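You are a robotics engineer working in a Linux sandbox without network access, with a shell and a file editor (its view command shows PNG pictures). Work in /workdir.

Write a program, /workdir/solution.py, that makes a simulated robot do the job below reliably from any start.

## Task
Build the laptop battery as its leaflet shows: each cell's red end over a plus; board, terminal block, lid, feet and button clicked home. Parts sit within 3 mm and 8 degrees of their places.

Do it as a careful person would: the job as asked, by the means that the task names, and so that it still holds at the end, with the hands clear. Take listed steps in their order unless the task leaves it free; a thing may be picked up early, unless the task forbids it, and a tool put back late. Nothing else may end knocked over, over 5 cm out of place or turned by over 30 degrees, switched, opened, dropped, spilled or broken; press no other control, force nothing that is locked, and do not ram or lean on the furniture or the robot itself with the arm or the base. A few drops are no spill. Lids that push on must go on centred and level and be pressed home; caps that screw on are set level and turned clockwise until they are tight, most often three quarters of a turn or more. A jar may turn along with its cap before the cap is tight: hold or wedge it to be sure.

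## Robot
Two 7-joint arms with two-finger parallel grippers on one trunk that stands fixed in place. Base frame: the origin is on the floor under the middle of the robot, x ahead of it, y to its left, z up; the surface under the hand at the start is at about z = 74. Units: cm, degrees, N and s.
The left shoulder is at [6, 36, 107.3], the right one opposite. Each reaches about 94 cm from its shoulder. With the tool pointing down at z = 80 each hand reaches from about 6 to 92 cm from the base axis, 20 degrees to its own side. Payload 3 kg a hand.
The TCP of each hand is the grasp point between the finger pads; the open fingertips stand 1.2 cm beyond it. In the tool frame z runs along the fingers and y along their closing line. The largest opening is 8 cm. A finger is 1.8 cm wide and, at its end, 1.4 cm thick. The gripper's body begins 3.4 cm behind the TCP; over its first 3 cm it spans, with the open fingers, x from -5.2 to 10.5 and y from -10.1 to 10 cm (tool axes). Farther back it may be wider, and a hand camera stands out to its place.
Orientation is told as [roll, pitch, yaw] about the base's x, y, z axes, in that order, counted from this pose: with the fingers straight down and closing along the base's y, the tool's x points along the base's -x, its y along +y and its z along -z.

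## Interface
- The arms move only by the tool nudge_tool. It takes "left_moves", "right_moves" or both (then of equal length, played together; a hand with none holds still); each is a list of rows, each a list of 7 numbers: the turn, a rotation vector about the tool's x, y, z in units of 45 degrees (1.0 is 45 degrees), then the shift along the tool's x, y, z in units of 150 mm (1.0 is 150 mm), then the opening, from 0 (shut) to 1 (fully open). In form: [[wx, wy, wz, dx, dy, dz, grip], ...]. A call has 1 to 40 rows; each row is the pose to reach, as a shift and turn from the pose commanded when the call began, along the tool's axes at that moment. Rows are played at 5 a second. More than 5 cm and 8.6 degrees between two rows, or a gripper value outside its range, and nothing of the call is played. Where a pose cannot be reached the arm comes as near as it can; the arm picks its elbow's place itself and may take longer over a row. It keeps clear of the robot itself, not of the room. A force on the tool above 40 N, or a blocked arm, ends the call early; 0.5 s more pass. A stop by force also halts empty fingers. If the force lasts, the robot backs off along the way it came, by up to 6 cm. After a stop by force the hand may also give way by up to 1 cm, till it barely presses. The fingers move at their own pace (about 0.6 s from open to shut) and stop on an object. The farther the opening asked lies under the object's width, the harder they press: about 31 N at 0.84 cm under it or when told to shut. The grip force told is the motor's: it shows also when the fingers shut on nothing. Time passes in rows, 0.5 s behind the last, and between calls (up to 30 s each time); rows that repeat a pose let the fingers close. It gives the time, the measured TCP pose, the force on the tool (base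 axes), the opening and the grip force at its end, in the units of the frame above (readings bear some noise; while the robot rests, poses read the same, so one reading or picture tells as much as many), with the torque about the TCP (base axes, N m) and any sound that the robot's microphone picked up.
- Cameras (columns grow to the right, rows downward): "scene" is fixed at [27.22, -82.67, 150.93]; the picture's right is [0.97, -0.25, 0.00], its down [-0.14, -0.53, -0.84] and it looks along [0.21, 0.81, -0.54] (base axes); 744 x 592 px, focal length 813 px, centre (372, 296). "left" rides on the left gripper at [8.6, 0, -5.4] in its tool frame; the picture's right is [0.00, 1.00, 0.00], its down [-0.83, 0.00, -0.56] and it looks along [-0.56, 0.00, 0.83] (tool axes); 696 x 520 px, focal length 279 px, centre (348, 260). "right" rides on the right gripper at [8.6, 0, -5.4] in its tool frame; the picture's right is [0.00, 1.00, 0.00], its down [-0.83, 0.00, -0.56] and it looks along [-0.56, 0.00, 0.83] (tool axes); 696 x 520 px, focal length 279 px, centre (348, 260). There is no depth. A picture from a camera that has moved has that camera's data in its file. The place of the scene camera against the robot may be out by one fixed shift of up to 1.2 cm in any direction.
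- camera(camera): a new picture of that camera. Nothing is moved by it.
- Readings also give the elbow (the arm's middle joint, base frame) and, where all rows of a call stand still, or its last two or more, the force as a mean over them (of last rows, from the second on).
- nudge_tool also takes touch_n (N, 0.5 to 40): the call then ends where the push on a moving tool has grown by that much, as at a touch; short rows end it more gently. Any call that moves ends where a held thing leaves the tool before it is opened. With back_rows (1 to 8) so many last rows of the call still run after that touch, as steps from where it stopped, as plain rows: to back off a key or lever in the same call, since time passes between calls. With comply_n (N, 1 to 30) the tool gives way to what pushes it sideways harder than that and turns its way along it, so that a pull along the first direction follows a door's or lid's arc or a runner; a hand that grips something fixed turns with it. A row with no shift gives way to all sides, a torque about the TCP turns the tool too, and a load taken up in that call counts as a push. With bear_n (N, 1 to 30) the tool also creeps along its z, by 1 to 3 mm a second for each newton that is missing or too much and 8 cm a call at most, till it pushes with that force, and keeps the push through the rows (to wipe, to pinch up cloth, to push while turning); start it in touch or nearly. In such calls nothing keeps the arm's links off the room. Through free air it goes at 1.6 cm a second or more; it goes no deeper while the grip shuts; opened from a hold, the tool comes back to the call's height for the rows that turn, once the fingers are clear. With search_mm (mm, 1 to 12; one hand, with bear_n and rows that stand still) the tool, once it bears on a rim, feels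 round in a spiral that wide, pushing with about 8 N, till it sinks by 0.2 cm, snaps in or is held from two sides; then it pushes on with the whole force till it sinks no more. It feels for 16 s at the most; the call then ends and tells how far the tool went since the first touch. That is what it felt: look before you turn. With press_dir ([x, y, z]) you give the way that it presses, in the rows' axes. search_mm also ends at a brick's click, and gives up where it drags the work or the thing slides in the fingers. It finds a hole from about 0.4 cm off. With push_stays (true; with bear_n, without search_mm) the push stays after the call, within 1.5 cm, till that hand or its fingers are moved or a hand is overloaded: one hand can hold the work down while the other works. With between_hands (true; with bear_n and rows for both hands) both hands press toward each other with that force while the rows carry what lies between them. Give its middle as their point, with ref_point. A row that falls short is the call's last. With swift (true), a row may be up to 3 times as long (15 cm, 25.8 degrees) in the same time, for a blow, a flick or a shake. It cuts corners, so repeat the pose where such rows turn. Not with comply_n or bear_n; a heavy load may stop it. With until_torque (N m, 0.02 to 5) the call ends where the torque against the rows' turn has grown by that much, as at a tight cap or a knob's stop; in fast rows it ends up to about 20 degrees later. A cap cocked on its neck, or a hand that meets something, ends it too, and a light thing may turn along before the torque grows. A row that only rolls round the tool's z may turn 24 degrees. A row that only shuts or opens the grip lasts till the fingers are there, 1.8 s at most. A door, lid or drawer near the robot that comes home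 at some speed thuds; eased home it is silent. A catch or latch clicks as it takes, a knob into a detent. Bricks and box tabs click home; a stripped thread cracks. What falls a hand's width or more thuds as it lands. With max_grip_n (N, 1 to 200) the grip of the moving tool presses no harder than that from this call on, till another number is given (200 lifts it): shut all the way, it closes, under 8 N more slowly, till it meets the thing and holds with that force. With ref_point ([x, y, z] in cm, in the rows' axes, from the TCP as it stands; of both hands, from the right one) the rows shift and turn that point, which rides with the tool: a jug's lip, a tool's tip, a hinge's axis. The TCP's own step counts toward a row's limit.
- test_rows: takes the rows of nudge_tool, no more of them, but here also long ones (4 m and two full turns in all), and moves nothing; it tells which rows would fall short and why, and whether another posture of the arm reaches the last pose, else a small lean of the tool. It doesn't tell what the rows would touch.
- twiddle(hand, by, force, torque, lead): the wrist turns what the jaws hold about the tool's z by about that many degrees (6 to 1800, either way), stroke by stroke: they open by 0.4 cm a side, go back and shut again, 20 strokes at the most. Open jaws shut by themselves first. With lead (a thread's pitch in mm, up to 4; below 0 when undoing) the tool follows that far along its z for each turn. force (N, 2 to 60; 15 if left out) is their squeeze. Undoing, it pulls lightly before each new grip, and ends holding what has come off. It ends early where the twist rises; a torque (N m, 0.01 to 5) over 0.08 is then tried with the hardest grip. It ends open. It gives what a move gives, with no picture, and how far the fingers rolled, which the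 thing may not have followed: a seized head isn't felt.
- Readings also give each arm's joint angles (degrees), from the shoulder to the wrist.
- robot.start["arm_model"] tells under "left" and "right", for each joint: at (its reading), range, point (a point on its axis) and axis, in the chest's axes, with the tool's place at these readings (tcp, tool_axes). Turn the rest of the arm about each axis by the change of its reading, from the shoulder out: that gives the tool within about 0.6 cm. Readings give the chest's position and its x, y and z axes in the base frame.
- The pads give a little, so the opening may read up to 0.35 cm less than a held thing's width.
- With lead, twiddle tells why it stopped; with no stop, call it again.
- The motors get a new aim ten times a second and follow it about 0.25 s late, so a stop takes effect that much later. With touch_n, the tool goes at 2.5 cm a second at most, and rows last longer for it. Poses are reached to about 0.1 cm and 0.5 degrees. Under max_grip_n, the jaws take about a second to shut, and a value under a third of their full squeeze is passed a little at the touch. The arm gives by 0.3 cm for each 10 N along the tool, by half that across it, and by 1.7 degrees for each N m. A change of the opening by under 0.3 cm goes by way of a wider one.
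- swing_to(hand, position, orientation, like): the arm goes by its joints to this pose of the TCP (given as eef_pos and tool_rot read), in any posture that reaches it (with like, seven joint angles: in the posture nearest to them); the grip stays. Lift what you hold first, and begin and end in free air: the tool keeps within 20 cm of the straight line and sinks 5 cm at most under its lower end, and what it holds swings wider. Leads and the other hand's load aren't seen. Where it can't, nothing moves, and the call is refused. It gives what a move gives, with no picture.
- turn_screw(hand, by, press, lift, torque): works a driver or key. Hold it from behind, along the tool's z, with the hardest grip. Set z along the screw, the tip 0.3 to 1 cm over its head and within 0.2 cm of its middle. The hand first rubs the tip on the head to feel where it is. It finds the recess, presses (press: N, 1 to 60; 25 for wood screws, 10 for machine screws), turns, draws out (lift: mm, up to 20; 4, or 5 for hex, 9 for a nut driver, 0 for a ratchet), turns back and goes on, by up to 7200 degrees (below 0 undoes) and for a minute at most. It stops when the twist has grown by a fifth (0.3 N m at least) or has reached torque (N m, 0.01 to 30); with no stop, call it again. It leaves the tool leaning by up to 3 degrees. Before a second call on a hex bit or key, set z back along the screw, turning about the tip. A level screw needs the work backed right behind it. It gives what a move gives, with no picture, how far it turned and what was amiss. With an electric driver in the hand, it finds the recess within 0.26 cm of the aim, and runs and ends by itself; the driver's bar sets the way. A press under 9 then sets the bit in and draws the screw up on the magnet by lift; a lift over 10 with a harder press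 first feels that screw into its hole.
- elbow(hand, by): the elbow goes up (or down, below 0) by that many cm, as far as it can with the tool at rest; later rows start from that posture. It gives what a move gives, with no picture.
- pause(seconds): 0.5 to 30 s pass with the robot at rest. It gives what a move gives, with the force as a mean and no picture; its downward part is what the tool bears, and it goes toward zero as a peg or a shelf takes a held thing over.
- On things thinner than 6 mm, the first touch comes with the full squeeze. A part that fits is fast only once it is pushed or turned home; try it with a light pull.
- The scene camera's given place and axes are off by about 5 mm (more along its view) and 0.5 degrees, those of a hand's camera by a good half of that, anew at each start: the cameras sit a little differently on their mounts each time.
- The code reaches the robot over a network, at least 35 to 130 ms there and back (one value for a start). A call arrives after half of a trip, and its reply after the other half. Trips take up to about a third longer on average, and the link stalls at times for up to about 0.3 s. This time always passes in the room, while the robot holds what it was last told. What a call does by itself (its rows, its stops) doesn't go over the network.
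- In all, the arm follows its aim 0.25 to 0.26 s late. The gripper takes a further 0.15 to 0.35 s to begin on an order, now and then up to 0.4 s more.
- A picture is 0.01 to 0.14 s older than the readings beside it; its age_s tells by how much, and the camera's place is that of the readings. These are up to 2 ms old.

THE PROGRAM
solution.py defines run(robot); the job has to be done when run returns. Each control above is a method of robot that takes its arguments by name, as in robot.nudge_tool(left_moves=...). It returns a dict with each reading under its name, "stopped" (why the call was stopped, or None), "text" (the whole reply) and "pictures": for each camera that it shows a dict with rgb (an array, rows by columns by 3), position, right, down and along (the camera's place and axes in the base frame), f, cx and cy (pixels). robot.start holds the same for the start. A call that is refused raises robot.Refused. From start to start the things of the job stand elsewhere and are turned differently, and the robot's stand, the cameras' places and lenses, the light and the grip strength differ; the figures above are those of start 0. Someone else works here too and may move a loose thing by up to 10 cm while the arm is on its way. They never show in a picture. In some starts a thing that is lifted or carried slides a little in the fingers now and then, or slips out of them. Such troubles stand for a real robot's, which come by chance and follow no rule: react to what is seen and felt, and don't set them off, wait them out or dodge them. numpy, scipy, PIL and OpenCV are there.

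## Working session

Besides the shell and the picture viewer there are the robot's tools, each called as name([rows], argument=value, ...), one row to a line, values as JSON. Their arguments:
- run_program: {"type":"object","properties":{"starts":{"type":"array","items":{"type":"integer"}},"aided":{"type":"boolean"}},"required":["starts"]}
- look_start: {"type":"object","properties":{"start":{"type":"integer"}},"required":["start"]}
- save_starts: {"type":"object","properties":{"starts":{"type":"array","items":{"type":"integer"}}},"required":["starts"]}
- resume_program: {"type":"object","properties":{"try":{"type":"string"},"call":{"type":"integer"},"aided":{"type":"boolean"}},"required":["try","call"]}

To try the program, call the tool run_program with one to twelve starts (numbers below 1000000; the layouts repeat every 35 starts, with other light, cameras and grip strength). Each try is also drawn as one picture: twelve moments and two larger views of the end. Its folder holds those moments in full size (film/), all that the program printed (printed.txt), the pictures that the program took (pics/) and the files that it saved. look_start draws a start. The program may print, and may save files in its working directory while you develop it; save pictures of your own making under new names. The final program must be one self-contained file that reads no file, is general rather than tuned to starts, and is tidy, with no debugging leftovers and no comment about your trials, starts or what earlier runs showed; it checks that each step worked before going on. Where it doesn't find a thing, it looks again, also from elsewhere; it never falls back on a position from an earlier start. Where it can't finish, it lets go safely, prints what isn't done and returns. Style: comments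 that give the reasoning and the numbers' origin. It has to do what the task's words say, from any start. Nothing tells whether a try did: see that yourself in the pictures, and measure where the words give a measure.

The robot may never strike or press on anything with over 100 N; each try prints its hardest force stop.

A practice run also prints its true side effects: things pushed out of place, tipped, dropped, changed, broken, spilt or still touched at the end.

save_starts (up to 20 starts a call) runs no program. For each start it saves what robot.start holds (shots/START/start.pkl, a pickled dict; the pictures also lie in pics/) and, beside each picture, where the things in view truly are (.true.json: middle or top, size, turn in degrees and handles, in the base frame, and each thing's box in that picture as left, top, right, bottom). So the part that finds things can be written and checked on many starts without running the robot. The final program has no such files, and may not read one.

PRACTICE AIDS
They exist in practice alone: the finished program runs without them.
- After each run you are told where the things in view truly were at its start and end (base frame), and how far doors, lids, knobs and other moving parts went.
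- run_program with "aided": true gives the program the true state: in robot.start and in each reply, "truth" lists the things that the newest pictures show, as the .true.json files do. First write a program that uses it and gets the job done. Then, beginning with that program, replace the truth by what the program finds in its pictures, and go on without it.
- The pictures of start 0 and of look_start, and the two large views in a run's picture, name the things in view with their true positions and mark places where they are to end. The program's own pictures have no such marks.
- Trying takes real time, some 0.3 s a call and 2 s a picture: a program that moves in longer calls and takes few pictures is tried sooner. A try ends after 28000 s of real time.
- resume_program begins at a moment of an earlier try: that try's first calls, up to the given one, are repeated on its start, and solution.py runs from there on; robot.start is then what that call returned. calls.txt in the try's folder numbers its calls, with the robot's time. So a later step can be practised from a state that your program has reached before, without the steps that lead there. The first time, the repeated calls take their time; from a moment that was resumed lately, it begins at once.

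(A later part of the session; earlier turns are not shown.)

```bash
cd /workdir && cat dev/src/70_bench.py
```

```text
# ---------------------------------------------------------------------------
# The bench: what stands where
# ---------------------------------------------------------------------------

SURE = 0.42            # true things score this and more, look-alikes less
LIKELY = 0.3           # enough for a thing seen just where it is expected
SUSPECT = 0.2          # enough to go and look from close by


def first_line(places, strength, start):
    """Middle of the first long straight line beyond start, counted from the jig outward."""
    beyond = (places / start > 1) & (strength > 0.25)
    if not beyond.any():
        raise Setback("an edge of the table is not in view")
    close = beyond & (abs(places) < abs(places[beyond]).min() + 2.5)
    return np.average(places[close], weights=strength[close])


def table_edges(chart):
    """The table's left (at the wall), right and near edge; the jig is screwed on square to them."""
    across = np.percentile(chart.grain[abs(chart.ys) < 20, :, 0], 30, axis=0)
    along = np.percentile(-chart.grain[:, abs(chart.xs) < 24, 0], 30, axis=1)
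    return (first_line(chart.xs, across, -17), first_line(chart.xs, across, 17),
            first_line(chart.ys, along, -6))


def find_leaflet(chart, frame, views):
    """The leaflet, by its foot line: white behind it, and table before it and beside its ends."""
    whiteness = blur(np.clip(chart.tones[..., 2], 0, 0.08), 1.5)
    inside = np.c_[np.linspace(-1, 1, 15) * (LEAFLET.half[0] - 1), np.full(15, 0.7)]
    outside = np.r_[inside[1:-1] * [1, -1], inside[[0, -1]] * [1.1, 1]]
    feet = plane_grid(inv(chart.origin) @ frame, (-25, 25), (8, 30), 0.4)[..., :2].reshape(-1, 1, 2)

    def contrast(yaw):
        white, table = (sample(whiteness, (feet + points @ turn(z=yaw)[:2, :2].T) / chart.pitch)
                        for points in (inside, outside))
        return (white - table).mean(1)

    yaw = max(range(-25, 26), key=lambda yaw: contrast(yaw).max())
    foot = chart.origin @ shift(*feet[contrast(yaw).argmax(), 0], 0.5) @ turn(z=yaw)
    guess = foot @ LEAFLET.postures[0] @ shift(y=LEAFLET.half[1])
    leaflet = fit(LEAFLET, guess, views, lying_slack(LEAFLET, guess, 0.6, 0.1, 0.7, 1.0))
    if leaflet.support < SURE:
        raise Setback("the leaflet is not in view")
    return leaflet


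def within(places, solids, margin=0.0):
    """Which places lie, seen from above, inside one of these level boxes."""
    inside = np.zeros(len(places), bool)
    for middle, half in solids:
        level = np.c_[places[:, :2], np.full(len(places), middle[2, 3])]
        inside |= (abs(carry(inv(middle), level)) < half + margin).all(1)
    return inside


class Bench:
    def __init__(self, views, tray):
        self.frame = tray
        self.hosts = {TRAY: tray}  # the tray has some play in its jig; the lid joins it later
        chart = Chart(views, tray, (-55, 45), (-35, 34), 0.25)
        self.left, self.right, self.near = table_edges(chart)
        leaflet = find_leaflet(chart, tray, views).pose
        x, y, z = LEAFLET.half
        foot = shift(*carry(leaflet, (0, -y, 0))) @ turn(z=yaw_of(leaflet))
        self.under_leaflet = box(foot, (-x, x), (0, 30), (-1, 1))
        self.tall = [box(tray, (self.left - 20, self.left), (-90, 90), (-50, 120)),
                     box(leaflet, (-x, x), (-y, y), (-12, z))]
        self.table = box(tray, (self.left, 90), (self.near, 90), (-4, 0))
        self.jig = box(tray, (-15.6, 15.6), (-4.6, 4.6), (0, 0.8))
        self.shell = [box(tray, x, y, (0, top)) for x, y, top in TRAY_BUILD]
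        next_kit = box(tray, (self.right + 6, 90), (self.near, 90), (0, 3))
        self.fixtures = [self.jig, next_kit, *self.shell]
        self.trivets = []          # low things that parts may stand on
        self.slots = []            # poses in which the stand holds a board
        self.slot_walls = []
        self.loose, self.built = [], {}
        self.covered = False       # whether the lid may hide what is in the tray

    def seat_pose(self, seat):
        return self.hosts[seat.host] @ shift(*seat.place)

    def empty_seats(self, kind):
        return [seat for seat in SEATS if seat.kind is kind and seat.host in self.hosts and seat not in self.built]

    def uncovered(self, seat):
        return not self.covered or LID in (seat.host, seat.kind)

    def seat_under(self, part):
        """(seat, the part's pose in it) if the part already stands in an empty seat of its own."""
        for seat, twin in itertools.product(self.empty_seats(part.kind), part.kind.twins):
            pose = self.seat_pose(seat) @ twin
            miss = difference(pose, part.pose)
            askew = norm(miss[3:])
            if part.kind.axis is not None:
                askew = angle_between(pose[:3, part.kind.axis], part.pose[:3, part.kind.axis])
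            if norm(miss[:2]) < 0.3 and abs(miss[2]) < seat.entry and askew < 10:
                return seat, pose
        return None

    def things(self, but=()):
        """Boxes of all that stands on the table."""
        parts = [*self.loose, *self.built.values()]
        return self.fixtures + self.slot_walls + [part.solid for part in parts if part not in but]

    def top(self):
        """The height of the tallest of them."""
        return max(middle[2, 3] + abs(middle[2, :3]) @ half for middle, half in self.things())

    def has_room(self, part, others=()):
        """Whether a part can be there at all: the jig's orange corners look much like the button."""
        taken = [other.solid for other in (*self.loose, *self.built.values(), *others)]
        return bool(self.seat_under(part)) or gaps([part.kernel], [self.table, *self.fixtures, *taken]).min() > -0.05

    def screens(self, but=None):
        """What can hide a part in the tray or in the stand; the tray's depths are too dark to count."""
        depths = box(self.frame, (-13.6, 13.6), (-2.9, 2.9), (0, 1.45))
        return [depths, *self.shell, *self.slot_walls,
                *((part.pose, 0.9 * part.kind.half) for part in self.built.values() if part is not but)]

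    def sweep(self, views, around=None, radius=0.0):
        x, y = (self.left, self.right + 8), (self.near - 1, 32)
        if around is not None:
            u, v, _ = carry(inv(self.frame), around)
            x, y = (u - radius, u + radius), (v - radius, v + radius)
        return Sweep(views, self.frame, x, y)

    def on_jig(self, part):
        return within(part.place[None], [self.jig])[0]

    def on_table(self, places):
        u, v, _ = carry(inv(self.frame), places).T
        return ((self.left + 0.7 < u) & (u < self.right + 6) & (v > self.near)
                & ~within(places, [self.under_leaflet, self.jig]))

    def find_fixtures(self, sweep):
        """The cell rest with its pegs, and the stand with its five slots."""
        for kind, top in ((REST, 0.65), (STAND, 0.5)):
            found = [fit(kind, guess, nearest_views(sweep.views, place_of(guess)),
                         lying_slack(kind, guess, 0.3, 0, 0, 1))
                     for _, guess in sweep.guesses(kind, UPRIGHT, 0.0, self.on_table, 3)]
            best = max(found, key=lambda part: part.score, default=None)
            if best is None or best.score < LIKELY:
                continue
            (x, y, z), base = kind.half, best.pose @ shift(z=-kind.half[2])
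            self.trivets.append(box(base, (-x, x), (-y, y), (0, top)))
            if kind is STAND:
                middles = [base @ shift(along) for along in (-8, -4, 0, 4, 8)]
                self.slots = [middle @ shift(z=top + BOARD.half[2]) for middle in middles]
                self.slot_walls = [box(middle, (-0.5, 0.5), (-2.8, 2.8), (0, 1.2)) for middle in middles]
        self.fixtures += self.trivets

    def at_rest(self, kind, guess, views):
        """The part near this pose: level on the table, unless something props it up."""
        screens = self.screens()
        lean = 2.0 if kind is LID else 6.0
        level = levelled(guess)
        level[2, 3] = self.frame[2, 3] + kind.extent(level)
        flat = fit(kind, level, views, lying_slack(kind, level, 0.3, 0.02, 0.1, lean / 2), screens)
        room = gaps([flat.solid], self.things()).min()
        if room > 0.5:
            return flat
        propped = fit(kind, guess, views, lying_slack(kind, guess, 0.3, 0.3, lean, lean / 2), screens)
        return flat if room > -0.25 and flat.support > propped.support - 0.06 else propped

    def refit(self, kind, guess, views):
        """The same, the right way round; a rough guess may mislead about that, so it is asked twice."""
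        part = self.at_rest(kind, right_way_round(kind, guess, views, self.screens()), views)
        pose = right_way_round(kind, part.pose, views, self.screens())
        return part if np.allclose(pose, part.pose) else self.at_rest(kind, pose, views)

    def candidates(self, kind, sweep, count, fallen):
        """The best fit at each likely spot, the likeliest first; `fallen` also tries unusual rests."""
        floors = [(0.0, self.on_table), (0.5, lambda places: within(places, self.trivets, 2.0))]
        if fallen:
            floors += [(height, lambda places: within(places, [self.jig], 1.0))
                       for height in (0.8, 1.4, 2.0, 2.6, 3.2)]
        berths = [*(self.slots if kind is BOARD else ()), *map(self.seat_pose, self.empty_seats(kind) * fallen)]
        guesses = [(0.35, pose) for pose in berths if sweep.covers(place_of(pose))]
        if kind is LID and fallen:
            guesses += [(1.0, pose) for view in sweep.views for pose in lids_by_label(view)]
        for posture in kind.postures if fallen or kind is PLATE else kind.postures[:1]:
            for floor, allowed in floors:
                guesses += sweep.guesses(kind, posture, floor, allowed, 4 + 3 * count)
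        guesses = [pose for _, pose in sorted(guesses, key=lambda guess: -guess[0])]
        while guesses:
            spot = place_of(guesses[0])
            here = [norm((place_of(guess) - spot)[:2]) < 1.5 for guess in guesses]
            views = nearest_views(sweep.views, spot)
            if views:
                fits = [self.refit(kind, guess, views) for guess in itertools.compress(guesses, here)]
                yield max(fits, key=lambda part: part.score)
            guesses = [guess for guess, tried in zip(guesses, here) if not tried]

    def missing(self, kind):
        known = [*self.loose, *self.built.values()]
        return sum(seat.kind is kind for seat in SEATS) - sum(part.kind is kind for part in known)

    def suspects(self, kind, sweep, fallen):
        """Fits that may be the parts of this kind that are not accounted for, the best first."""
        count, sure, doubtful = self.missing(kind), [], []
        for part in itertools.islice(self.candidates(kind, sweep, count, fallen), 12 + 4 * count):
            if part.score > SUSPECT and self.has_room(part, sure):
                (sure if part.score > SURE else doubtful).append(part)
            if len(sure) == count:
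                break
        return sorted(sure + doubtful, key=lambda part: -part.score)[:count + 2]

    def closer(self, part, views):
        """The part as close views show it; it may have toppled or lean, or the first fit may have erred."""
        def worth(one):
            return self.has_room(one) * (one.score + 0.04 * (one is same))

        kind = part.kind
        sweep = self.sweep(views, part.place, max(kind.half) + 2.5)
        same = self.refit(kind, part.pose, views)
        best = max([same, *itertools.islice(self.candidates(kind, sweep, 0, True), 3)], key=worth)
        if len(kind.postures) > 1:
            same, lengthwise = best, np.eye(3)[np.argmax(kind.size)]
            best = max([same, *(self.refit(kind, same.pose @ turn(*roll * lengthwise), views)
                                for roll in (-45, -22, 22, 45))], key=worth)
        # The tray is so full of edges that almost anything fits there a little.
        if worth(best) < (SURE if self.on_jig(best) else LIKELY):
            return None
        if kind.marked_face:
            as_is, flipped = (mark_evidence(kind, best.pose @ flip, views, self.screens()) for flip in FLIPS)
            best.pose = best.pose @ FLIPS[int(flipped > as_is + 0.1)]
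        return best

    def still_there(self, part, views, lean=0.3, up=0.03):
        """The part as these views show it, or None if it is not where it was or not the same way round."""
        screens = self.screens(but=part)
        for aside in (0.15, 0.04):  # with more freedom, a fit can stray to a neighbour's edges
            seen = fit(part.kind, part.pose, views, lying_slack(part.kind, part.pose, aside, up, lean, 2.0), screens)
            same_way = np.allclose(right_way_round(part.kind, seen.pose, views, screens), seen.pose)
            dbg('THERE', part.kind.name, part in self.built.values(), len(views), lean, difference(part.pose, seen.pose), seen.support, seen.tint, same_way)
            if norm((seen.place - part.place)[:2]) < 0.3:
                return seen if same_way and seen.score > LIKELY else None
        return None

    def forget_moved(self, views):
        """Strike out the parts that these views ought to show and do not."""
        def gone(part):
            above = [view for view in nearest_views(views, part.place, 3)
                     if angle_between(view.eye - part.place, UP) < 35]
            return bool(above) and self.still_there(part, above) is None

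        self.loose = [part for part in self.loose if not gone(part)]
        self.built = {seat: part for seat, part in self.built.items() if not (self.uncovered(seat) and gone(part))}
```

```bash
cd /workdir && cat dev/src/80_planner.py
```

```text
# ---------------------------------------------------------------------------
# Planning grips, ways and viewpoints
# ---------------------------------------------------------------------------

HEADROOM = 1.1         # things are carried low, so that one that slips out does not fall far
PITCHES = (0, 7, -7, 13, -13, 19, -19, 25, -25, -31, 33, 42, 51)  # beyond these the hand meets the table
SHARES = (0, 0.13, -0.13, 0.25, -0.25, 0.36, -0.36, 0.45, -0.45)  # of a thing's length, off its middle
GAPES = ((1.4, 0.0), (0.8, 0.4), (0.4, 1.5))  # opening beyond the thing's width, and its cost
ELBOW_ROOM = 13.8      # the elbow stands out 12.6 from its middle, whose place is foreseen within 0.7
SWIVELS = (-20, -45, -65, -80, 0, 25)


@dataclass(eq=False)
class Grip:
    tool: np.ndarray       # the tool's pose in the part's frame
    closing: tuple = None  # the part's direction that ends up along the closing line, if it is pinched
    middle: tuple = None   # a point of the part that ends up midway between the pads
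    width: float = 0.0
    opening: float = 0.0
    spare: float = 0.0     # by how much it may be shallower
    cost: float = 0.0
    exact: bool = False    # whether it is good enough to build the part in

    def pinched(self, pose):
        """The part's pose in the tool's frame once the jaws have centred it and turned it into line."""
        in_line = turn(*swing(pose[:3, :3] @ self.closing, (0, 1, 0))) @ pose
        return shift(y=-carry(in_line, self.middle)[1]) @ in_line

    @cached_property
    def holding(self):
        """The tool's pose in the part's frame after that."""
        return inv(self.pinched(inv(self.tool)))


@dataclass
class Plan:
    part: Part
    grip: Grip
    cost: float
    goal: np.ndarray       # the part's pose when it is let go
    seat: Seat = None      # without one, it is only set down to be gripped anew


@dataclass
class Route:
    joints: np.ndarray     # the posture to start in
    way: list              # the poses to pass
    step: float            # the length of a row


def lowest(solids):
    return min(middle[2, 3] - abs(middle[2, :3]) @ half for middle, half in solids)


def underside(tool, load):
    return lowest([*finger_boxes(tool, FULL_OPENING), *body_boxes(tool), *load])


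def uprightness(kind, pose):
    return max((pose @ twin)[2, 2] for twin in kind.twins)


@cache
def biting(pitch, depth):
    """The tool whose pads reach this deep below the origin, with the part below it centred there."""
    pads = carry(tool_pose((0, 0, 0), 0, pitch), PAD)
    rise = -pads[:, 2].min() - depth
    return tool_pose((-pads[pads[:, 2] + rise < 0, 0].mean(), 0, rise), 0, pitch)


def pinches(kind, posture):
    """Ways to pinch, from above, a thing of this kind that rests in this posture."""
    disc = kind.axis is not None and abs(posture[2, kind.axis]) > 0.5
    upright = uprightness(kind, posture) > 0.5
    for yaw in range(0, 360, 15 if disc else 90):
        frame = turn(z=yaw)
        length, width, height = (2 * kind.extent(posture, axis) for axis in frame[:3, :3].T)
        closing = np.argmax(abs(frame[:3, 1] @ posture[:3, :3]))
        if width > FULL_OPENING - 1:
            continue
        proper = closing in kind.pinch and upright
        # Pads that end above the middle of a round thing would squeeze it out.
        least = height / 2 + 0.15 if kind.axis not in (None, closing) and not disc else min(0.28, height / 2)
        shares = (0,) if disc or closing == kind.axis else SHARES
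        # Closing fingers turn a slim thing into line, so they need not start in line with it.
        skews = (0, 12, -12, 25, -25, 38, -38) if length > 1.9 * width < 4 else (0,)
        skews = (0, 7, -7, 13, -13, 19, -19) if closing == kind.axis else skews
        rolls = (0, 15, -15) if kind is CELL and proper else (0,)
        for pitch, share, skew, roll in itertools.product(PITCHES, shares, skews, rolls):
            depth = min(kind.bite + 0.005 * abs(pitch) + (0 if proper else 0.2), height - 0.04)
            depth = max(depth, min(least, height - 0.04))
            tool = (frame @ turn(x=roll) @ shift(share * length, 0, height / 2) @ turn(z=skew)
                    @ biting(pitch, round(depth, 2)))
            cost = (abs(pitch) / 12 + 6 * abs(share) + abs(skew) * (1 + abs(share)) / 6 + abs(roll) / 10
                    + (kind.pinch.index(closing) if proper and not disc else 0))
            exact = (proper and not skew and not roll and abs(pitch) <= 25
                     and abs(share) <= (0.25 if length > 4 else 0))
            # A fallen board cannot be stood up on the table, so it goes straight to its slot.
            exact |= kind is BOARD and not upright and closing in kind.pinch
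            angle = np.radians(abs(skew))
            opening = (width + 2 * FINGER_HALF * np.sin(angle)) / np.cos(angle)
            across = (inv(posture) @ frame @ turn(x=roll))[:3, 1]
            yield Grip(inv(posture) @ tool, across, (0, 0, 0), width, opening, max(depth - least, 0), cost, exact)


def socket_grips():
    """Near the leaflet the wide hand has no room across the lid, but it can hold the button's socket."""
    for yaw in (90, -90):
        tool = tool_pose(np.add(SOCKET_AT, (TIP - 0.05) * UP), yaw)  # the fingertips rest on the lid
        yield Grip(tool, tool[:3, 1], SOCKET_AT, SOCKET_LENGTH, SOCKET_LENGTH, 0.0, 5.0, True)


@cache
def grip_table(kind, face):
    grips = [*pinches(kind, inv(QUARTER_TURNS[face])), *(socket_grips() if kind is LID else ())]
    return sorted(grips, key=lambda grip: grip.cost)


@cache
def rightings(kind, face):
    """Grips that stand the thing more upright, with the postures in which it is let go and settles."""
    posture, found = inv(QUARTER_TURNS[face]), []
    for grip, side in itertools.product(grip_table(kind, face), (-1, 1)):
        settled = posture @ turn(*grip.closing * side * 90)
        if uprightness(kind, settled) < uprightness(kind, posture) + 0.5:
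            continue
        # Over the table the hand can barely tip by 90 degrees. The thing falls the rest of the way,
        # safely so from a quarter of the lean at which it would topple back.
        lack = np.degrees(np.arctan2(kind.extent(posture), kind.extent(settled))) / 4
        for angle in (90, 90 - lack):
            held = posture @ turn(*grip.closing * side * angle)
            tool = shift(z=kind.extent(held)) @ held @ grip.holding
            if lowest(body_boxes(tool)) > 0.11 and lowest(finger_boxes(tool, grip.width)) > 0.03:
                found.append((grip, held, settled))
                break
    return found


def needs_righting(part):
    return uprightness(part.kind, levelled(part.pose)) < 0.5 and part.kind is not BOARD


class Planner:
    def __init__(self, arm, bench):
        self.arm, self.bench = arm, bench
        self.shunned = []          # poses of the tool that have led to trouble
        # A place from where any turn of the hand is free: before the tray, at an easy reach.
        self.hub = carry(bench.frame, (0, -6, 17))
        outward = (self.hub - arm.shoulder) * [1, 1, 0]
        self.hub += unit(outward) * (np.clip(norm(outward), 46, 60) - norm(outward))

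    def body(self, tool):
        return body_boxes(tool) + [self.arm.wrist_box(tool)]

    def airy(self, tool, opening, load=(), margin=0.3):
        """Whether the hand gets there and keeps off the wall and the leaflet."""
        solids = [*self.body(tool), *finger_boxes(tool, opening), *load]
        return self.arm.reaches(tool) and gaps(solids, self.bench.tall).min() > margin

    def body_fits(self, tool, opening, things):
        if any(norm(difference(tool, other) / (3, 3, 3, 12, 12, 12)) < 1 for other in self.shunned):
            return False
        return self.airy(tool, opening) and gaps(self.body(tool), [self.bench.table, *things]).min() > 0.1

    def fingers_fit(self, tool, opening, things):
        fingers = finger_boxes(tool, opening)
        return (lowest(fingers) > self.bench.frame[2, 3] - 0.03
                and gaps(fingers + finger_boxes(tool, opening + 0.3), things).min() > 0.02)

    def hover(self, tool, load=(), extra=0.0):
        """The pose right above this one from which the hand and its load can travel."""
        return shift(z=max(0.0, self.bench.top() + HEADROOM + extra - underside(tool, load))) @ tool

    def effort(self, start, goal):
        """A small cost for turning the wrist, and more near its stops, where the elbow swings out."""
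        turning = self.arm.coordinates(start)[6] - self.arm.coordinates(goal)[6]
        return abs(turning) / 360 + ramp(abs(self.arm.twist(goal)), 115, 150)

    def with_room(self, part, grip, things):
        """The grip as deep and as wide open as there is room for, or None."""
        # A part that is propped up a little can also be gripped as if it lay level.
        level = levelled(part.pose)
        for frame in (part.pose, level)[:1 + (3 < norm(difference(level, part.pose)[3:]) < 25)]:
            tool = frame @ grip.tool
            if not (self.body_fits(tool, grip.opening + 0.4, [part.solid, *things])
                    and self.airy(shift(z=4) @ tool, grip.opening)):
                continue
            for lift, (extra, cost) in itertools.product(np.linspace(0, grip.spare, 2 + int(grip.spare / 0.2)), GAPES):
                lifted, opening = shift(z=lift) @ tool, min(grip.opening + extra, FULL_OPENING)
                if self.fingers_fit(lifted, opening, things + self.bench.tall):
                    return replace(grip, tool=inv(part.pose) @ lifted, opening=opening,
                                   cost=grip.cost + cost + 8 * lift)
        return None

    def drop_at(self, seat, tool):
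        """How far above its seat the part stays when the fingers come down on the rim."""
        rim = {TRAY: TRAY_RIM, LID: LID_TOP}[seat.host] - (1.0 if seat.kind is LID else 0.0)
        tips = lowest(finger_boxes(tool, 2 * seat.kind.extent(self.bench.seat_pose(seat), tool[:3, 1])))
        return max(0.0, self.bench.hosts[seat.host][2, 3] + rim + 0.06 - tips)

    def seat_fits(self, seat, tool, width, things):
        """Whether the hand, holding the part like this, gets it far enough into its seat."""
        drop = self.drop_at(seat, tool)
        tool = shift(z=drop) @ tool
        neighbours = [other.solid for other in self.bench.built.values() if other.kind is not LID]
        return (drop < seat.fall and self.body_fits(tool, width + 0.5, things)
                and gaps(finger_boxes(tool, width), [self.bench.table, *neighbours]).min() > -0.15)

    def to_seat(self, part, seat, things):
        """The best plan that takes the part straight to its seat, or None."""
        best = None
        goals = [self.bench.seat_pose(seat) @ twin for twin in part.kind.twins]
        for grip in grip_table(part.kind, face_up(part.pose)):
            if best and grip.cost >= best.cost:
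                break
            from_above = [goal for goal in goals if grip.exact and (goal @ grip.tool)[2, 2] < -0.7]
            grip = from_above and self.with_room(part, grip, things)
            for goal in from_above if grip else ():
                start, tool = part.pose @ grip.tool, goal @ grip.tool
                cost = grip.cost + self.effort(self.arm.aim, start) + self.effort(start, tool)
                if not (best and cost >= best.cost) and self.seat_fits(seat, tool, grip.width, things):
                    best = Plan(part, grip, cost, goal, seat)
        return best

    def free_spots(self, part, things):
        """Places on the bare table, roomy and in easy reach, the best first."""
        bench = self.bench
        spots = plane_grid(bench.frame, (bench.left + 20, bench.right), (bench.near + 7, 20), 1.5).reshape(-1, 3)
        room = gaps([(shift(*spot + 0.3 * UP), np.zeros(3)) for spot in spots],
                    [bench.under_leaflet, *things]).min(1) - min(max(part.kind.half), 3.5)
        reach = norm((spots - self.arm.shoulder)[:, :2], axis=1)
        worth = np.minimum(room, 4) - norm(spots - part.place, axis=1) / 30 - ramp(abs(reach - 54), 12, 26) * 4
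        chosen = []
        for index in np.argsort(-worth):
            if room[index] > 0 and len(chosen) < 10 and all(norm(spots[index] - spot) > 4 for spot in chosen):
                chosen.append(spots[index])
        return chosen

    def rest_fits(self, part, tool, width, things):
        """Whether the hand can let the part go here."""
        return (gaps([part.solid], things).min() > 0.5 and self.body_fits(tool, width + 1, things)
                and self.fingers_fit(tool, width + 0.4, things))

    def promising(self, part, seat, things):
        """Whether the job can go on once the part rests like this."""
        if part.kind is not seat.kind:
            return True
        if needs_righting(part):
            return any(self.with_room(part, grip, things) for grip, *_ in rightings(part.kind, face_up(part.pose)))
        return self.to_seat(part, seat, things) is not None

    def to_table(self, part, seat, things):
        """A plan that sets the part down where it can be gripped better, more upright if need be."""
        kind, face = part.kind, face_up(part.pose)
        posture, spots, hopeless = inv(QUARTER_TURNS[face]), self.free_spots(part, things), set()
        yaws = yaw_of(part.pose @ inv(posture)) + np.array(sorted(range(-150, 181, 30), key=abs))
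        as_it_lies = [(grip, posture, posture) for grip in grip_table(kind, face)]
        for ways in (rightings(kind, face) if needs_righting(part) else [], as_it_lies):
            ways = ((self.with_room(part, grip, things), postures) for grip, *postures in ways)
            for grip, postures in itertools.islice((way for way in ways if way[0]), 8):
                options = [[shift(*spot + kind.extent(posture) * UP) @ turn(z=yaw) @ posture for posture in postures]
                           for spot, yaw in itertools.product(spots, yaws)]
                for goal, settled in sorted(options, key=lambda option: self.arm.strained(option[0] @ grip.holding)):
                    if (settled.tobytes() not in hopeless
                            and self.rest_fits(Part(kind, goal), goal @ grip.holding, grip.width, things)):
                        if self.promising(Part(kind, settled), seat, things):
                            return Plan(part, grip, grip.cost, goal)
                        hopeless.add(settled.tobytes())
        return None

    def drawn_out(self, part, _seat, things):
        """A plan that draws the part over the table, under the shut fingertips, to where it can be gripped."""
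        kind, face = part.kind, face_up(part.pose)
        if kind.axis is not None and abs(part.pose[2, kind.axis]) < 0.7:
            return None  # it would roll away
        top = shift(*part.place + kind.extent(levelled(part.pose)) * UP)
        tools = [top @ turn(z=yaw) @ biting(pitch, 0.01)
                 for pitch in (0, 25, -25, 42) for yaw in sorted(range(-180, 180, 30), key=abs)]
        for distance, yaw in itertools.product((6, 10, 3, 14, 1.5), range(0, 360, 15)):
            way = [shift(*carry(turn(z=yaw), (along, 0, 0))) for along in np.linspace(0, distance, 8)]
            moved = Part(kind, way[-1] @ part.pose)
            room = gaps([(step @ part.pose, kind.half) for step in way], things + self.bench.tall).min(1)
            if (room.min() < min(room[0], 0) - 0.15 or not self.bench.on_table(corners(moved.solid)).all()
                    or not any(self.with_room(moved, grip, things) for grip in grip_table(kind, face)[:200])):
                continue
            for tool in tools:
                if all(self.body_fits(step @ tool, 0, things) and self.fingers_fit(shift(z=0.1) @ step @ tool, 0, things)
                       for step in (shift(z=4), *way)):
                    return Plan(part, Grip(inv(part.pose) @ tool), distance, moved.pose)
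        return None

    def ways(self, start, goal, held):
        """(poses to pass, step) for ways on which the hand and its load are free, roomy ones first."""
        def detour(tool, share, lean, rise):
            c = self.arm.coordinates(tool)
            place = c[:3] + share * (self.hub - c[:3]) + rise * UP
            return shift(*place) @ turn(*lean * c[3:6]) @ turn(z=c[6]) @ FINGERS_DOWN

        def passable(tool, margin):
            # The ends may be tight, so the margin grows with the distance from them.
            away = min(norm(difference(end, tool) * [1, 1, 1, 0.1, 0.1, 0.1]) for end in (start, goal))
            load = [(tool @ held.pose, held.kind.half)] if held else []
            return away < 0.5 or (self.airy(tool, self.arm.opening, load, margin * min(away / 10, 1))
                                  and underside(tool, load) > top + HEADROOM / 3)

        top = self.bench.top()
        detours = [(), [(0.3, 1, 0)], [(0, 1, 6)], [(0.6, 0.5, 0)], [(1, 0, 0)],
                   [(0.3, 1, 0), (1, 0, 0)], [(0, 1, 9), (1, 0, 0)]]
        # At speed the arm cuts corners and needs more room.
        for margin, step in ((1.8, 2.5 if held else 4.0), (0.3, 1.5)):
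            for out, back in sorted(itertools.product(range(len(detours)), repeat=2), key=sum):
                way = [start, *(detour(start, *stop) for stop in detours[out]),
                       *(detour(goal, *stop) for stop in detours[back][::-1]), goal]
                if all(passable(tool, margin) for tool in self.arm.path(way)):
                    yield way, step

    def followable(self, joints, way):
        """Whether the arm follows this way with its joints in range and its links off the wall."""
        def room(joints):
            _, hinges, _ = self.arm.chain(joints)
            elbow, wrist = carry(inv(self.bench.frame), hinges[3:5])[:, 0] - self.bench.left
            low, high = self.arm.ranges.T
            # Past a swivel of 100 degrees the shoulder is about to flip over.
            angle = min(*(joints - low), *(high - joints), 100 - abs(joints[2]))
            return min(elbow - ELBOW_ROOM, wrist - 7.5, (angle - 4) / 20)

        least = min(room(joints) - 0.3, 0.0)
        for tool in self.arm.path(way):
            joints = self.arm.towards(joints, tool)
            if room(joints) < least:
                return False
        return True

    def route(self, start, postures, goal, landing, held):
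        """A route, from one of these postures, to a goal from which the hand can go on to land."""
        for way, step in itertools.islice(self.ways(start, goal, held), 6):
            for joints in postures:
                if self.followable(joints, [*way, landing]):
                    return Route(joints, way[1:], step)
        return None

    def viewpoints(self, place, offset, yaws):
        """Free poses from which the camera sees this place, as nearly from this offset as can be."""
        inward = unit((self.hub - place - offset) * [1, 1, 0])
        for aside, yaw, pitch in itertools.product(range(0, 30, 3), yaws, (12, 0, 25)):
            tool = tool_pose((0, 0, 0), yaw, pitch)
            tool = shift(*place + offset + aside * inward - carry(tool, CAMERA_AT)) @ tool
            ahead = carry(inv(tool), place) - CAMERA_AT
            in_view = -0.05 < -ahead[0] / ahead[2] < 1.0 and abs(ahead[1]) < 0.8 * ahead[2]
            if in_view and self.airy(tool, FULL_OPENING, margin=2.0):
                yield tool
```

```bash
cd /workdir && cat dev/src/85_hand.py; cat dev/src/90_job.py
```

```text
# ---------------------------------------------------------------------------
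# Looking around
# ---------------------------------------------------------------------------

# Where the idle right hand waits, and where the left one looks for the tray from: the first
# view covers the table before the left shoulder, the others what lies around that.
RIGHT_HAND_REST = ((42, -40, 108), (18, -70, 108))
FIRST_LOOKS = ((55, 22, 100), (66, 24, 104), (48, 34, 102), (52, 4, 104), (66, 4, 106))
# Camera along and above the tray, yaw and pitch: turning and tipping the hand separates
# the camera's mounting error from the tray's place.
CALIBRATION_VIEWS = ((-8, 15, -85, 0), (-3, 17, -85, 24), (0, 16, 0, 0), (3, 17, 75, 24), (8, 15, 75, 0))
SEARCH_ORDER = (LID, CELL, BLOCK, BUTTON, BOARD, FOOT, PLATE)  # the plainest to see first


class Scout:
    """Moves the left hand through free air and keeps the picture of the bench up to date."""

    def __init__(self, robot):
        self.robot = robot
        self.arm = Arm(robot, "left")
        self.camera = Camera(inv(self.arm.pose) @ camera_pose(robot.start["pictures"]["left"]))
        self.bench = self.planner = None
        self.held = None           # the part in the hand, with its pose in the tool's frame

    def look(self):
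        picture = self.robot.camera(camera="left")["pictures"]["left"]
        return View(picture, self.arm.pose, self.arm.width, self.camera)

    def go(self, goal, step=4.0, rest=0):
        stopped = self.arm.move(goal, step, rest)
        if stopped or norm(difference(goal, self.arm.pose)[:3]) > 1.5:
            raise Setback(f"the hand did not arrive ({stopped or 'out of reach'})")

    def load(self, tool):
        return [(tool @ self.held.pose, self.held.kind.half)] if self.held else []

    def rise(self, extra=0.0):
        """Straight up to the travelling height. After a push, the first move can fall short of it."""
        hover = self.planner.hover(self.arm.aim, self.load(self.arm.aim), extra)
        for _ in range(3):
            if self.arm.pose[2, 3] > hover[2, 3] - 0.3:
                return
            stopped = self.arm.move(hover, step=1.3, rest=1)
            if stopped:
                raise Setback(f"the hand did not rise ({stopped})")

    def follow(self, goal, landing):
        """Go there from the arm's present posture; return whether there was a way."""
        route = self.planner.route(self.arm.aim, [self.arm.joints], goal, landing, self.held)
        for tool in route.way if route else ():
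            self.go(tool, route.step, rest=2 if tool is goal else 0)
        return route is not None

    def travel(self, goal, landing=None):
        """Go there around the wall and the leaflet; return whether there was a way.

        Where the elbow would swing into the wall, the arm first changes its posture at the hub.
        """
        arm, landing = self.arm, goal if landing is None else landing
        self.rise()
        if self.follow(goal, landing):
            return True
        now, then = (arm.coordinates(tool)[6] for tool in (arm.aim, goal))
        for yaw in (now, (now + then) / 2):
            hub = tool_pose(self.planner.hub, yaw)
            postures = [arm.posture(hub, swivel) for swivel in SWIVELS]
            onward = self.planner.route(hub, postures, goal, landing, self.held)
            for _ in range(4 if onward and self.follow(hub, hub) else 0):
                arm.take_posture(onward.joints)
                if self.follow(goal, landing):
                    return True
        return False

    def look_from(self, eye, yaw, pitch):
        tool = tool_pose((0, 0, 0), yaw, pitch)
        self.go(shift(*eye - carry(tool, CAMERA_AT)) @ tool, rest=2)
        return self.look()

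    def look_at(self, place, offset, yaws=None):
        self.arm.opening = FULL_OPENING
        now = self.arm.coordinates(self.arm.aim)[6]
        yaws = yaws or [now + change for change in (0, 30, -30, 60, -60, 90, -90, 135, -135, 180)]
        for tool in itertools.islice(self.planner.viewpoints(place, offset, yaws), 12):
            if self.travel(tool):
                break
        return self.look()

    def views_around(self, place, height, spread, sides):
        return [self.look_at(place, carry(turn(z=yaw), (spread, 0, height))) for yaw in sides]

    def find_tray(self):
        for position in FIRST_LOOKS:
            self.go(tool_pose(position, 0, 10), rest=2)
            views = [self.look()]
            tray = spot_tray(views[0])
            if tray is None:
                continue
            try:
                views += [self.look_from(carry(tray, (x, 0, z)), yaw_of(tray) + 90 + yaw, pitch)
                          for x, z, yaw, pitch in CALIBRATION_VIEWS]
                return calibrate(views[1:], tray), views
            except Setback as trouble:
                print(f"Looking for the tray again: {trouble}.")
        raise Setback("the tray was not found")

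    def explore(self):
        """Find the tray, then from above it the room around, and only then look for the parts."""
        idle = Arm(self.robot, "right")
        for position in RIGHT_HAND_REST:
            idle.move(tool_pose(position))
        tray, views = self.find_tray()
        self.camera.table_tone = table_tone(views, tray)
        for height in (29, 33, 24):
            views += [self.look_from(carry(tray, (x, y, height)), yaw_of(tray) + 90 + yaw, pitch)
                      for x, y, yaw, pitch in ((-12, 0, 75, 0), (4, -15, 0, 18))]
            try:
                self.bench = Bench(views, tray)
                break
            except Setback as trouble:
                print(f"Looking at the room again: {trouble}.")
        else:
            raise Setback("the room around the tray could not be made out")
        self.planner = Planner(self.arm, self.bench)
        sweep = self.bench.sweep(views + self.survey())
        self.bench.find_fixtures(sweep)
        self.take_stock(sweep, fallen=False)

    def survey(self, height=24):
        """Views of the whole table, close enough together to see each part from nearly above."""
        bench, views = self.bench, []
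        rows = (bench.near + 5, -4, 12)
        for column, x in enumerate(np.linspace(bench.right - 6, bench.left + 14, 4)):
            for y in rows[::-1] if column % 2 else rows:
                views.append(self.look_at(carry(bench.frame, (x, y, 0)), height * UP, [yaw_of(bench.frame) + 90]))
        return views

    def examine(self, part):
        """Look at a part from close by on its four sides, and enter it in the stock if it is there."""
        height = 16 + max(part.kind.half) / 2
        sides = yaw_of(part.pose @ QUARTER_TURNS[face_up(part.pose)]) + np.arange(0, 360, 90)
        seen = self.bench.closer(part, self.views_around(part.place, height, 8, sides))
        dbg('EXAMINED', part.kind.name, part.place, part.score, *((seen.place, seen.pose[:3, 2], seen.score) if seen else ()))
        if seen:
            self.bench.loose.append(seen)

    def take_stock(self, sweep, fallen):
        bench = self.bench
        for kind in filter(bench.missing, SEARCH_ORDER):
            for part in bench.suspects(kind, sweep, fallen):
                if not (bench.missing(kind) and bench.has_room(part)):
                    continue
                if fallen or part.score < SURE:
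                    self.examine(part)
                else:
                    bench.loose.append(part)

    def sweeps(self, near):
        """Ever more thorough looks: around this place, then over the whole table from two heights."""
        if near is not None:
            spot = np.append(near[:2], self.bench.frame[2, 3])
            yield self.bench.sweep(self.views_around(spot, 21, 6, (0, 120, 240)), spot, 15)
        for height in (24, 19):
            yield self.bench.sweep(self.survey(height))

    def search(self, near=None):
        """Look until every part is accounted for, in whatever posture it has come to rest."""
        for sweep in self.sweeps(near):
            self.bench.forget_moved(sweep.views)
            self.take_stock(sweep, fallen=True)
            if not any(map(self.bench.missing, SEARCH_ORDER)):
                return


# ---------------------------------------------------------------------------
# Building
# ---------------------------------------------------------------------------

TOUCH = 4.0            # N; well above the force reading's noise of about 0.5 N
PRESS = 26.0           # N; more than the catches need
HARD_PRESS = 35.0      # N; just under the robot's own stop at 40 N
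HOME = 0.25            # the task allows a part 0.3 cm
# Aims beside a seat, as far apart as the chamfer of the board's slot takes in.
PROBES = ((0, 0), (0, 0), (0.1, 0), (-0.1, 0), (0, 0.1), (0, -0.1), (0.2, 0), (-0.2, 0))
STEPS_PER_SEAT = 20    # finding, drawing out and standing up a fallen part can take eight


class Builder(Scout):
    def __init__(self, robot):
        super().__init__(robot)
        self.held_width = 0.0
        self.origin = None         # where the part in the hand was picked up
        self.target = None         # the pose of the tool that the step is heading for
        self.mishap = None         # where something went wrong that has not been looked into yet
        self.pressed = set()       # seats pressed in vain since the last pick
        self.catches = 0           # the count of catches that held before this part

    @property
    def clicked(self):
        return self.arm.catches > self.catches

    @property
    def holding(self):
        return self.held is not None and abs(self.arm.width - self.held_width) < min(0.3, 0.75 * self.held_width)

    def check_hold(self):
        if self.held and not self.holding:
            raise Setback(f"the {self.held.kind.name} is not in the fingers")

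    def head_for(self, tool):
        self.target = tool
        if not self.travel(self.planner.hover(tool, self.load(tool)), tool):
            raise Setback("there is no free way")
        self.check_hold()

    def approach(self, goal):
        if self.arm.move(goal, step=0.5, rest=1, touch_n=2 * TOUCH):
            self.check_hold()
            raise Setback("something is in the way")

    def lower(self, goal, beyond, force=TOUCH):
        """Go down to beyond the goal, or till the push is this hard; return the height left."""
        self.arm.move(shift(z=-beyond) @ goal, step=0.15 if force > TOUCH else 0.1, touch_n=force)
        self.check_hold()
        return self.arm.pose[2, 3] - goal[2, 3]

    def release(self, spare):
        self.arm.set_opening(self.arm.width + spare)
        self.held = self.target = None
        self.rise()

    def pick(self, part, grip):
        arm = self.arm
        tool = part.pose @ grip.tool
        along_pads = unit(UP - tool[:3, 1] * tool[2, 1])
        above = shift(*along_pads * (0.6 + part.kind.bite)) @ tool
        self.approach(above)
        arm.settle(above, 0.08)
        thin = part.kind.extent(part.pose) < 0.3  # then the fingertips feel for what it lies on
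        if self.lower(tool, 0.2 if thin else 0.0, TOUCH / 2 if thin else TOUCH) > 0.3:
            raise Setback(f"the fingers met something beside the {part.kind.name}")
        arm.set_opening(0.0)
        self.bench.loose.remove(part)
        self.held, self.held_width = Part(part.kind, grip.pinched(inv(arm.pose) @ part.pose)), grip.width
        self.check_hold()
        self.held_width, self.origin = arm.width, part.pose
        self.pressed.clear()
        self.catches = arm.catches
        self.rise()

    def measure_held(self, view):
        """See how the part lies in the fingers now. Only a clearly better fit shows a big slide."""
        held = self.held
        pose = view.tool @ held.pose
        pivot = 5.0 if held.kind is BOARD else 1.5  # the pads have only the board's thin ends
        seen = fit(held.kind, pose, [view], held_slack(held, 0.08, pivot))
        slid = fit(held.kind, pose, [view], held_slack(held, 0.36, 10.0), reaches=(24, 12, 8, 5))
        dbg('HELD', held.kind.name, place_of(inv(view.tool) @ seen.pose), difference(inv(held.pose), inv(seen.pose) @ view.tool), seen.support, 'wide', difference(inv(held.pose), inv(slid.pose) @ view.tool), slid.support)
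        if slid.support > seen.support + 0.16:
            seen = slid
        if seen.support > LIKELY:
            held.pose = inv(view.tool) @ seen.pose

    def measure_lid(self, view):
        """Pressing the lid on can shift the battery by the jig's play of 0.1 cm each way."""
        pose = self.bench.built[LID_SEAT].pose
        seen = fit(LID, pose, [view], lying_slack(LID, pose, 0.06, 0.01, 0, 0.2), self.load(view.tool), (8, 5))
        dbg('HOST', difference(pose, seen.pose), seen.support)
        trusted = seen.support > LIKELY and norm(seen.place - place_of(pose)) < 0.18
        self.bench.hosts[LID] = seen.pose if trusted else pose

    def insert(self, seat, twin, aside):
        """Bring the held part down into its seat, aiming this far aside; return whether it went in."""
        arm, view = self.arm, self.look()
        self.measure_held(view)
        if seat.host is LID:
            self.measure_lid(view)
        tool = self.bench.seat_pose(seat) @ shift(*aside) @ twin @ inv(self.held.pose)
        drop = self.planner.drop_at(seat, tool)
        tool = shift(z=drop) @ tool
        if not self.planner.airy(tool, arm.width, margin=0.0):
            raise Setback(f"the {seat.kind.name} has turned too far in the fingers")
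        above = shift(z=seat.entry + 0.25) @ tool
        self.approach(above)
        arm.settle(above)
        left = self.lower(tool, 0.15)
        dbg('LOWERED', seat.kind.name, left, arm.catches)
        # On a rim, feel for the way in; but the board would only tip over in the fingers.
        if left > HOME and not self.clicked and seat.kind is not BOARD:
            arm.play([arm.aim] * 8, bear_n=8, search_mm=3, press_dir=arm.downward)
            self.check_hold()
            left = arm.pose[2, 3] - tool[2, 3]
            dbg('SEARCHED', left, arm.catches)
        if left > HOME + 0.1 and not self.clicked:
            return False
        if seat.click and not self.clicked:
            self.lower(arm.aim, 1.8, PRESS)
            dbg('PRESSED', place_of(arm.pose) - place_of(tool), arm.catches)
            # Without a click it may have sunk into a gap beside its socket, the thin board most easily.
            astray = norm((place_of(arm.pose) - place_of(tool))[:2]) > 0.2 or (seat.kind is BOARD and not drop)
            return self.clicked or not astray
        return True

    def press(self, seat, force):
        """Push on the part's top with the shut fingertips; return how far too high it stands."""
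        pose = self.bench.seat_pose(seat)
        top = carry(pose, (0, 0, seat.kind.half[2] + TIP))
        tools = [tool_pose(top, yaw_of(pose) + yaw) for yaw in (0, 180, 90, -90)]
        tools[:2] = sorted(tools[:2], key=lambda tool: self.planner.effort(self.arm.aim, tool))
        tool = next((tool for tool in tools if self.planner.airy(tool, 0)), None)
        if tool is None:
            raise Setback(f"the hand has no room over the {seat.kind.name}")
        self.arm.opening = 0.0
        self.head_for(tool)
        left = self.lower(tool, 0.4 + force / 25, force)  # the arm gives 0.3 cm for each 10 N
        dbg('FINGERTIP', seat.kind.name, left, self.arm.catches)
        self.target = None
        self.rise()
        return left

    def press_home(self, seat, pose):
        """Press the part down, and count it as built if the fingertips find it at its right height."""
        left = self.press(seat, PRESS if seat.click and not self.clicked else TOUCH)
        if seat.click and not self.clicked:
            left = self.press(seat, HARD_PRESS)
        if abs(left) > HOME:
            self.pressed.add(seat)
            raise Setback(f"the {seat.kind.name} is not home")
        if seat.click and not self.clicked:
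            print(f"The {seat.kind.name} is down at its place, but no click was heard.")
        self.bench.built[seat], self.catches = Part(seat.kind, pose), self.arm.catches
        if seat.kind is LID:
            self.bench.hosts[LID] = pose

    def build_in(self, seat, goal):
        twin = inv(self.bench.seat_pose(seat)) @ goal
        # The lid can rest on the tray, where it is easier to grip well than where it came from.
        for aside in PROBES if seat.kind is BOARD else PROBES[:3]:
            if self.insert(seat, twin, aside) or seat.kind is LID:
                break
            self.rise()
        else:
            raise Setback(f"the {seat.kind.name} does not go in")
        self.release(0.45)
        part = Part(seat.kind, self.bench.seat_pose(seat) @ twin)
        if not self.bench.still_there(part, [self.look()], lean=1.0, up=0.1):
            raise Setback(f"the {seat.kind.name} is not seen in its place")
        self.press_home(seat, part.pose)

    def set_down(self, goal):
        self.lower(goal @ inv(self.held.pose), 0.3, TOUCH / 2)
        part = Part(self.held.kind, levelled(self.arm.pose @ self.held.pose))
        self.release(0.8)
        self.rise(2.0)
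        self.examine(part)

    def draw_out(self, plan):
        arm = self.arm
        if abs(self.lower(plan.part.pose @ plan.grip.tool, 0.5)) > 0.4:
            raise Setback(f"the fingertips did not come down on the {plan.part.kind.name}")
        self.bench.loose.remove(plan.part)
        arm.move(plan.goal @ inv(plan.part.pose) @ arm.aim, step=0.5, bear_n=TOUCH, press_dir=arm.downward)
        self.target = None
        self.rise(2.0)
        self.examine(Part(plan.part.kind, plan.goal))

    def plan(self, seat):
        """The easiest move towards filling this seat; what lies on the jig has to go first."""
        bench, planner = self.bench, self.planner
        in_the_way = list(filter(bench.on_jig, bench.loose))
        mine = [part for part in bench.loose if part.kind is seat.kind]
        ways = (planner.to_seat, planner.to_table, planner.drawn_out)
        for parts, way in itertools.product((in_the_way, mine), ways):
            plans = [way(part, seat, bench.things(but=[part])) for part in parts
                     if part in mine or way != planner.to_seat]
            if any(plans):
                return min(filter(None, plans), key=lambda plan: plan.cost)
        if planner.shunned:
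            planner.shunned.clear()
            return self.plan(seat)
        bench.loose.remove(mine[0])  # a new look may show it otherwise
        self.mishap = mine[0].place
        raise Setback(f"there is no way to grip a {seat.kind.name}")

    def step(self, seat):
        """One move of a part: into this seat, or to where that becomes possible."""
        arm, bench = self.arm, self.bench
        mine = [part for part in bench.loose if part.kind is seat.kind]
        if not mine:
            return self.search(place_of(arm.pose))
        for part in mine:
            found = bench.seat_under(part)
            if found and found[0] not in self.pressed:
                bench.loose.remove(part)
                self.catches = min(self.catches, sum(built.click for built in bench.built))
                return self.press_home(*found)
        plan = self.plan(seat)
        dbg('PLAN', plan.part.kind.name, bool(plan.seat), plan.cost, arm.coordinates(plan.part.pose @ plan.grip.tool), plan.grip.width)
        arm.opening = plan.grip.opening
        self.head_for(plan.part.pose @ plan.grip.tool)
        seen = bench.still_there(plan.part, [self.look()])
        if seen is None:
            bench.loose.remove(plan.part)
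            raise Setback(f"the {plan.part.kind.name} is no longer where it was")
        plan.part.pose = seen.pose
        if plan.grip.closing is None:
            return self.draw_out(plan)
        self.pick(plan.part, plan.grip)
        self.head_for(plan.goal @ inv(self.held.pose))
        return self.build_in(seat, plan.goal) if plan.seat else self.set_down(plan.goal)

    def inspect(self):
        """Look along the battery; return whether all that was built in and can be seen still is."""
        bench, count = self.bench, len(self.bench.built)
        clicking = [seat for seat in bench.built if seat.click]
        if self.arm.catches < len(clicking):  # one of them has popped out again
            for seat in filter(bench.uncovered, clicking):
                self.press(seat, PRESS)
        self.rise(2.0)
        bench.forget_moved([self.look_at(carry(bench.frame, (x, 0, 2)), 17 * UP) for x in (-9, 0, 9)])
        return len(bench.built) == count

    def let_go(self):
        """Put back what is in the hand; if that fails too, lower it till it touches and open there."""
        origin, self.origin = self.origin, None
        if self.holding and origin is not None:
            self.head_for(origin @ inv(self.held.pose))
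            self.set_down(origin)
        elif self.held and self.arm.width > 0.15:
            self.arm.move(shift(z=-8) @ self.arm.aim, step=0.4, touch_n=TOUCH)
            self.release(1.0)
        self.held = None
        self.rise(3.0)

    def recover(self):
        if self.target is not None and (self.holding or not self.held):
            self.planner.shunned.append(self.target)
        self.target = None
        self.let_go()
        self.search(self.mishap)
        self.mishap = None

    def build(self):
        """Fill the seats in the leaflet's order, with a last look before the lid goes on and at the end."""
        bench, steps = self.bench, []
        while True:
            seat = next((seat for seat in SEATS if seat not in bench.built), None)
            steps.append(seat)
            if steps.count(seat) > STEPS_PER_SEAT:
                return
            try:
                if self.mishap is not None:
                    self.recover()
                elif seat and (bench.covered or seat.kind is not LID):
                    self.step(seat)
                elif self.inspect():
                    bench.covered = True
                    if seat is None:
                        return
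            except (Setback, self.robot.Refused) as trouble:
                print(f"Looking again, as {trouble}.")
                if self.mishap is None:
                    self.mishap = place_of(self.arm.pose)

    def withdraw(self):
        self.origin = None
        self.let_go()
        self.arm.opening = FULL_OPENING
        if not self.travel(self.arm.first_pose):
            self.travel(tool_pose(self.planner.hub + 6 * UP))


def run(robot):
    builder = Builder(robot)
    try:
        builder.explore()
        dbg('STOCK', ' '.join('%s %.2f' % (p.kind.name[-5:], p.score) for p in builder.bench.loose))
        builder.build()
        builder.withdraw()
    except (Setback, robot.Refused) as trouble:
        print(f"Stopping, as {trouble}.")
    built = builder.bench.built if builder.bench else {}
    undone = [seat.kind.name for seat in SEATS if seat not in built]
    print(f"Not built in: {', '.join(undone)}." if undone else "The battery is built.")
```

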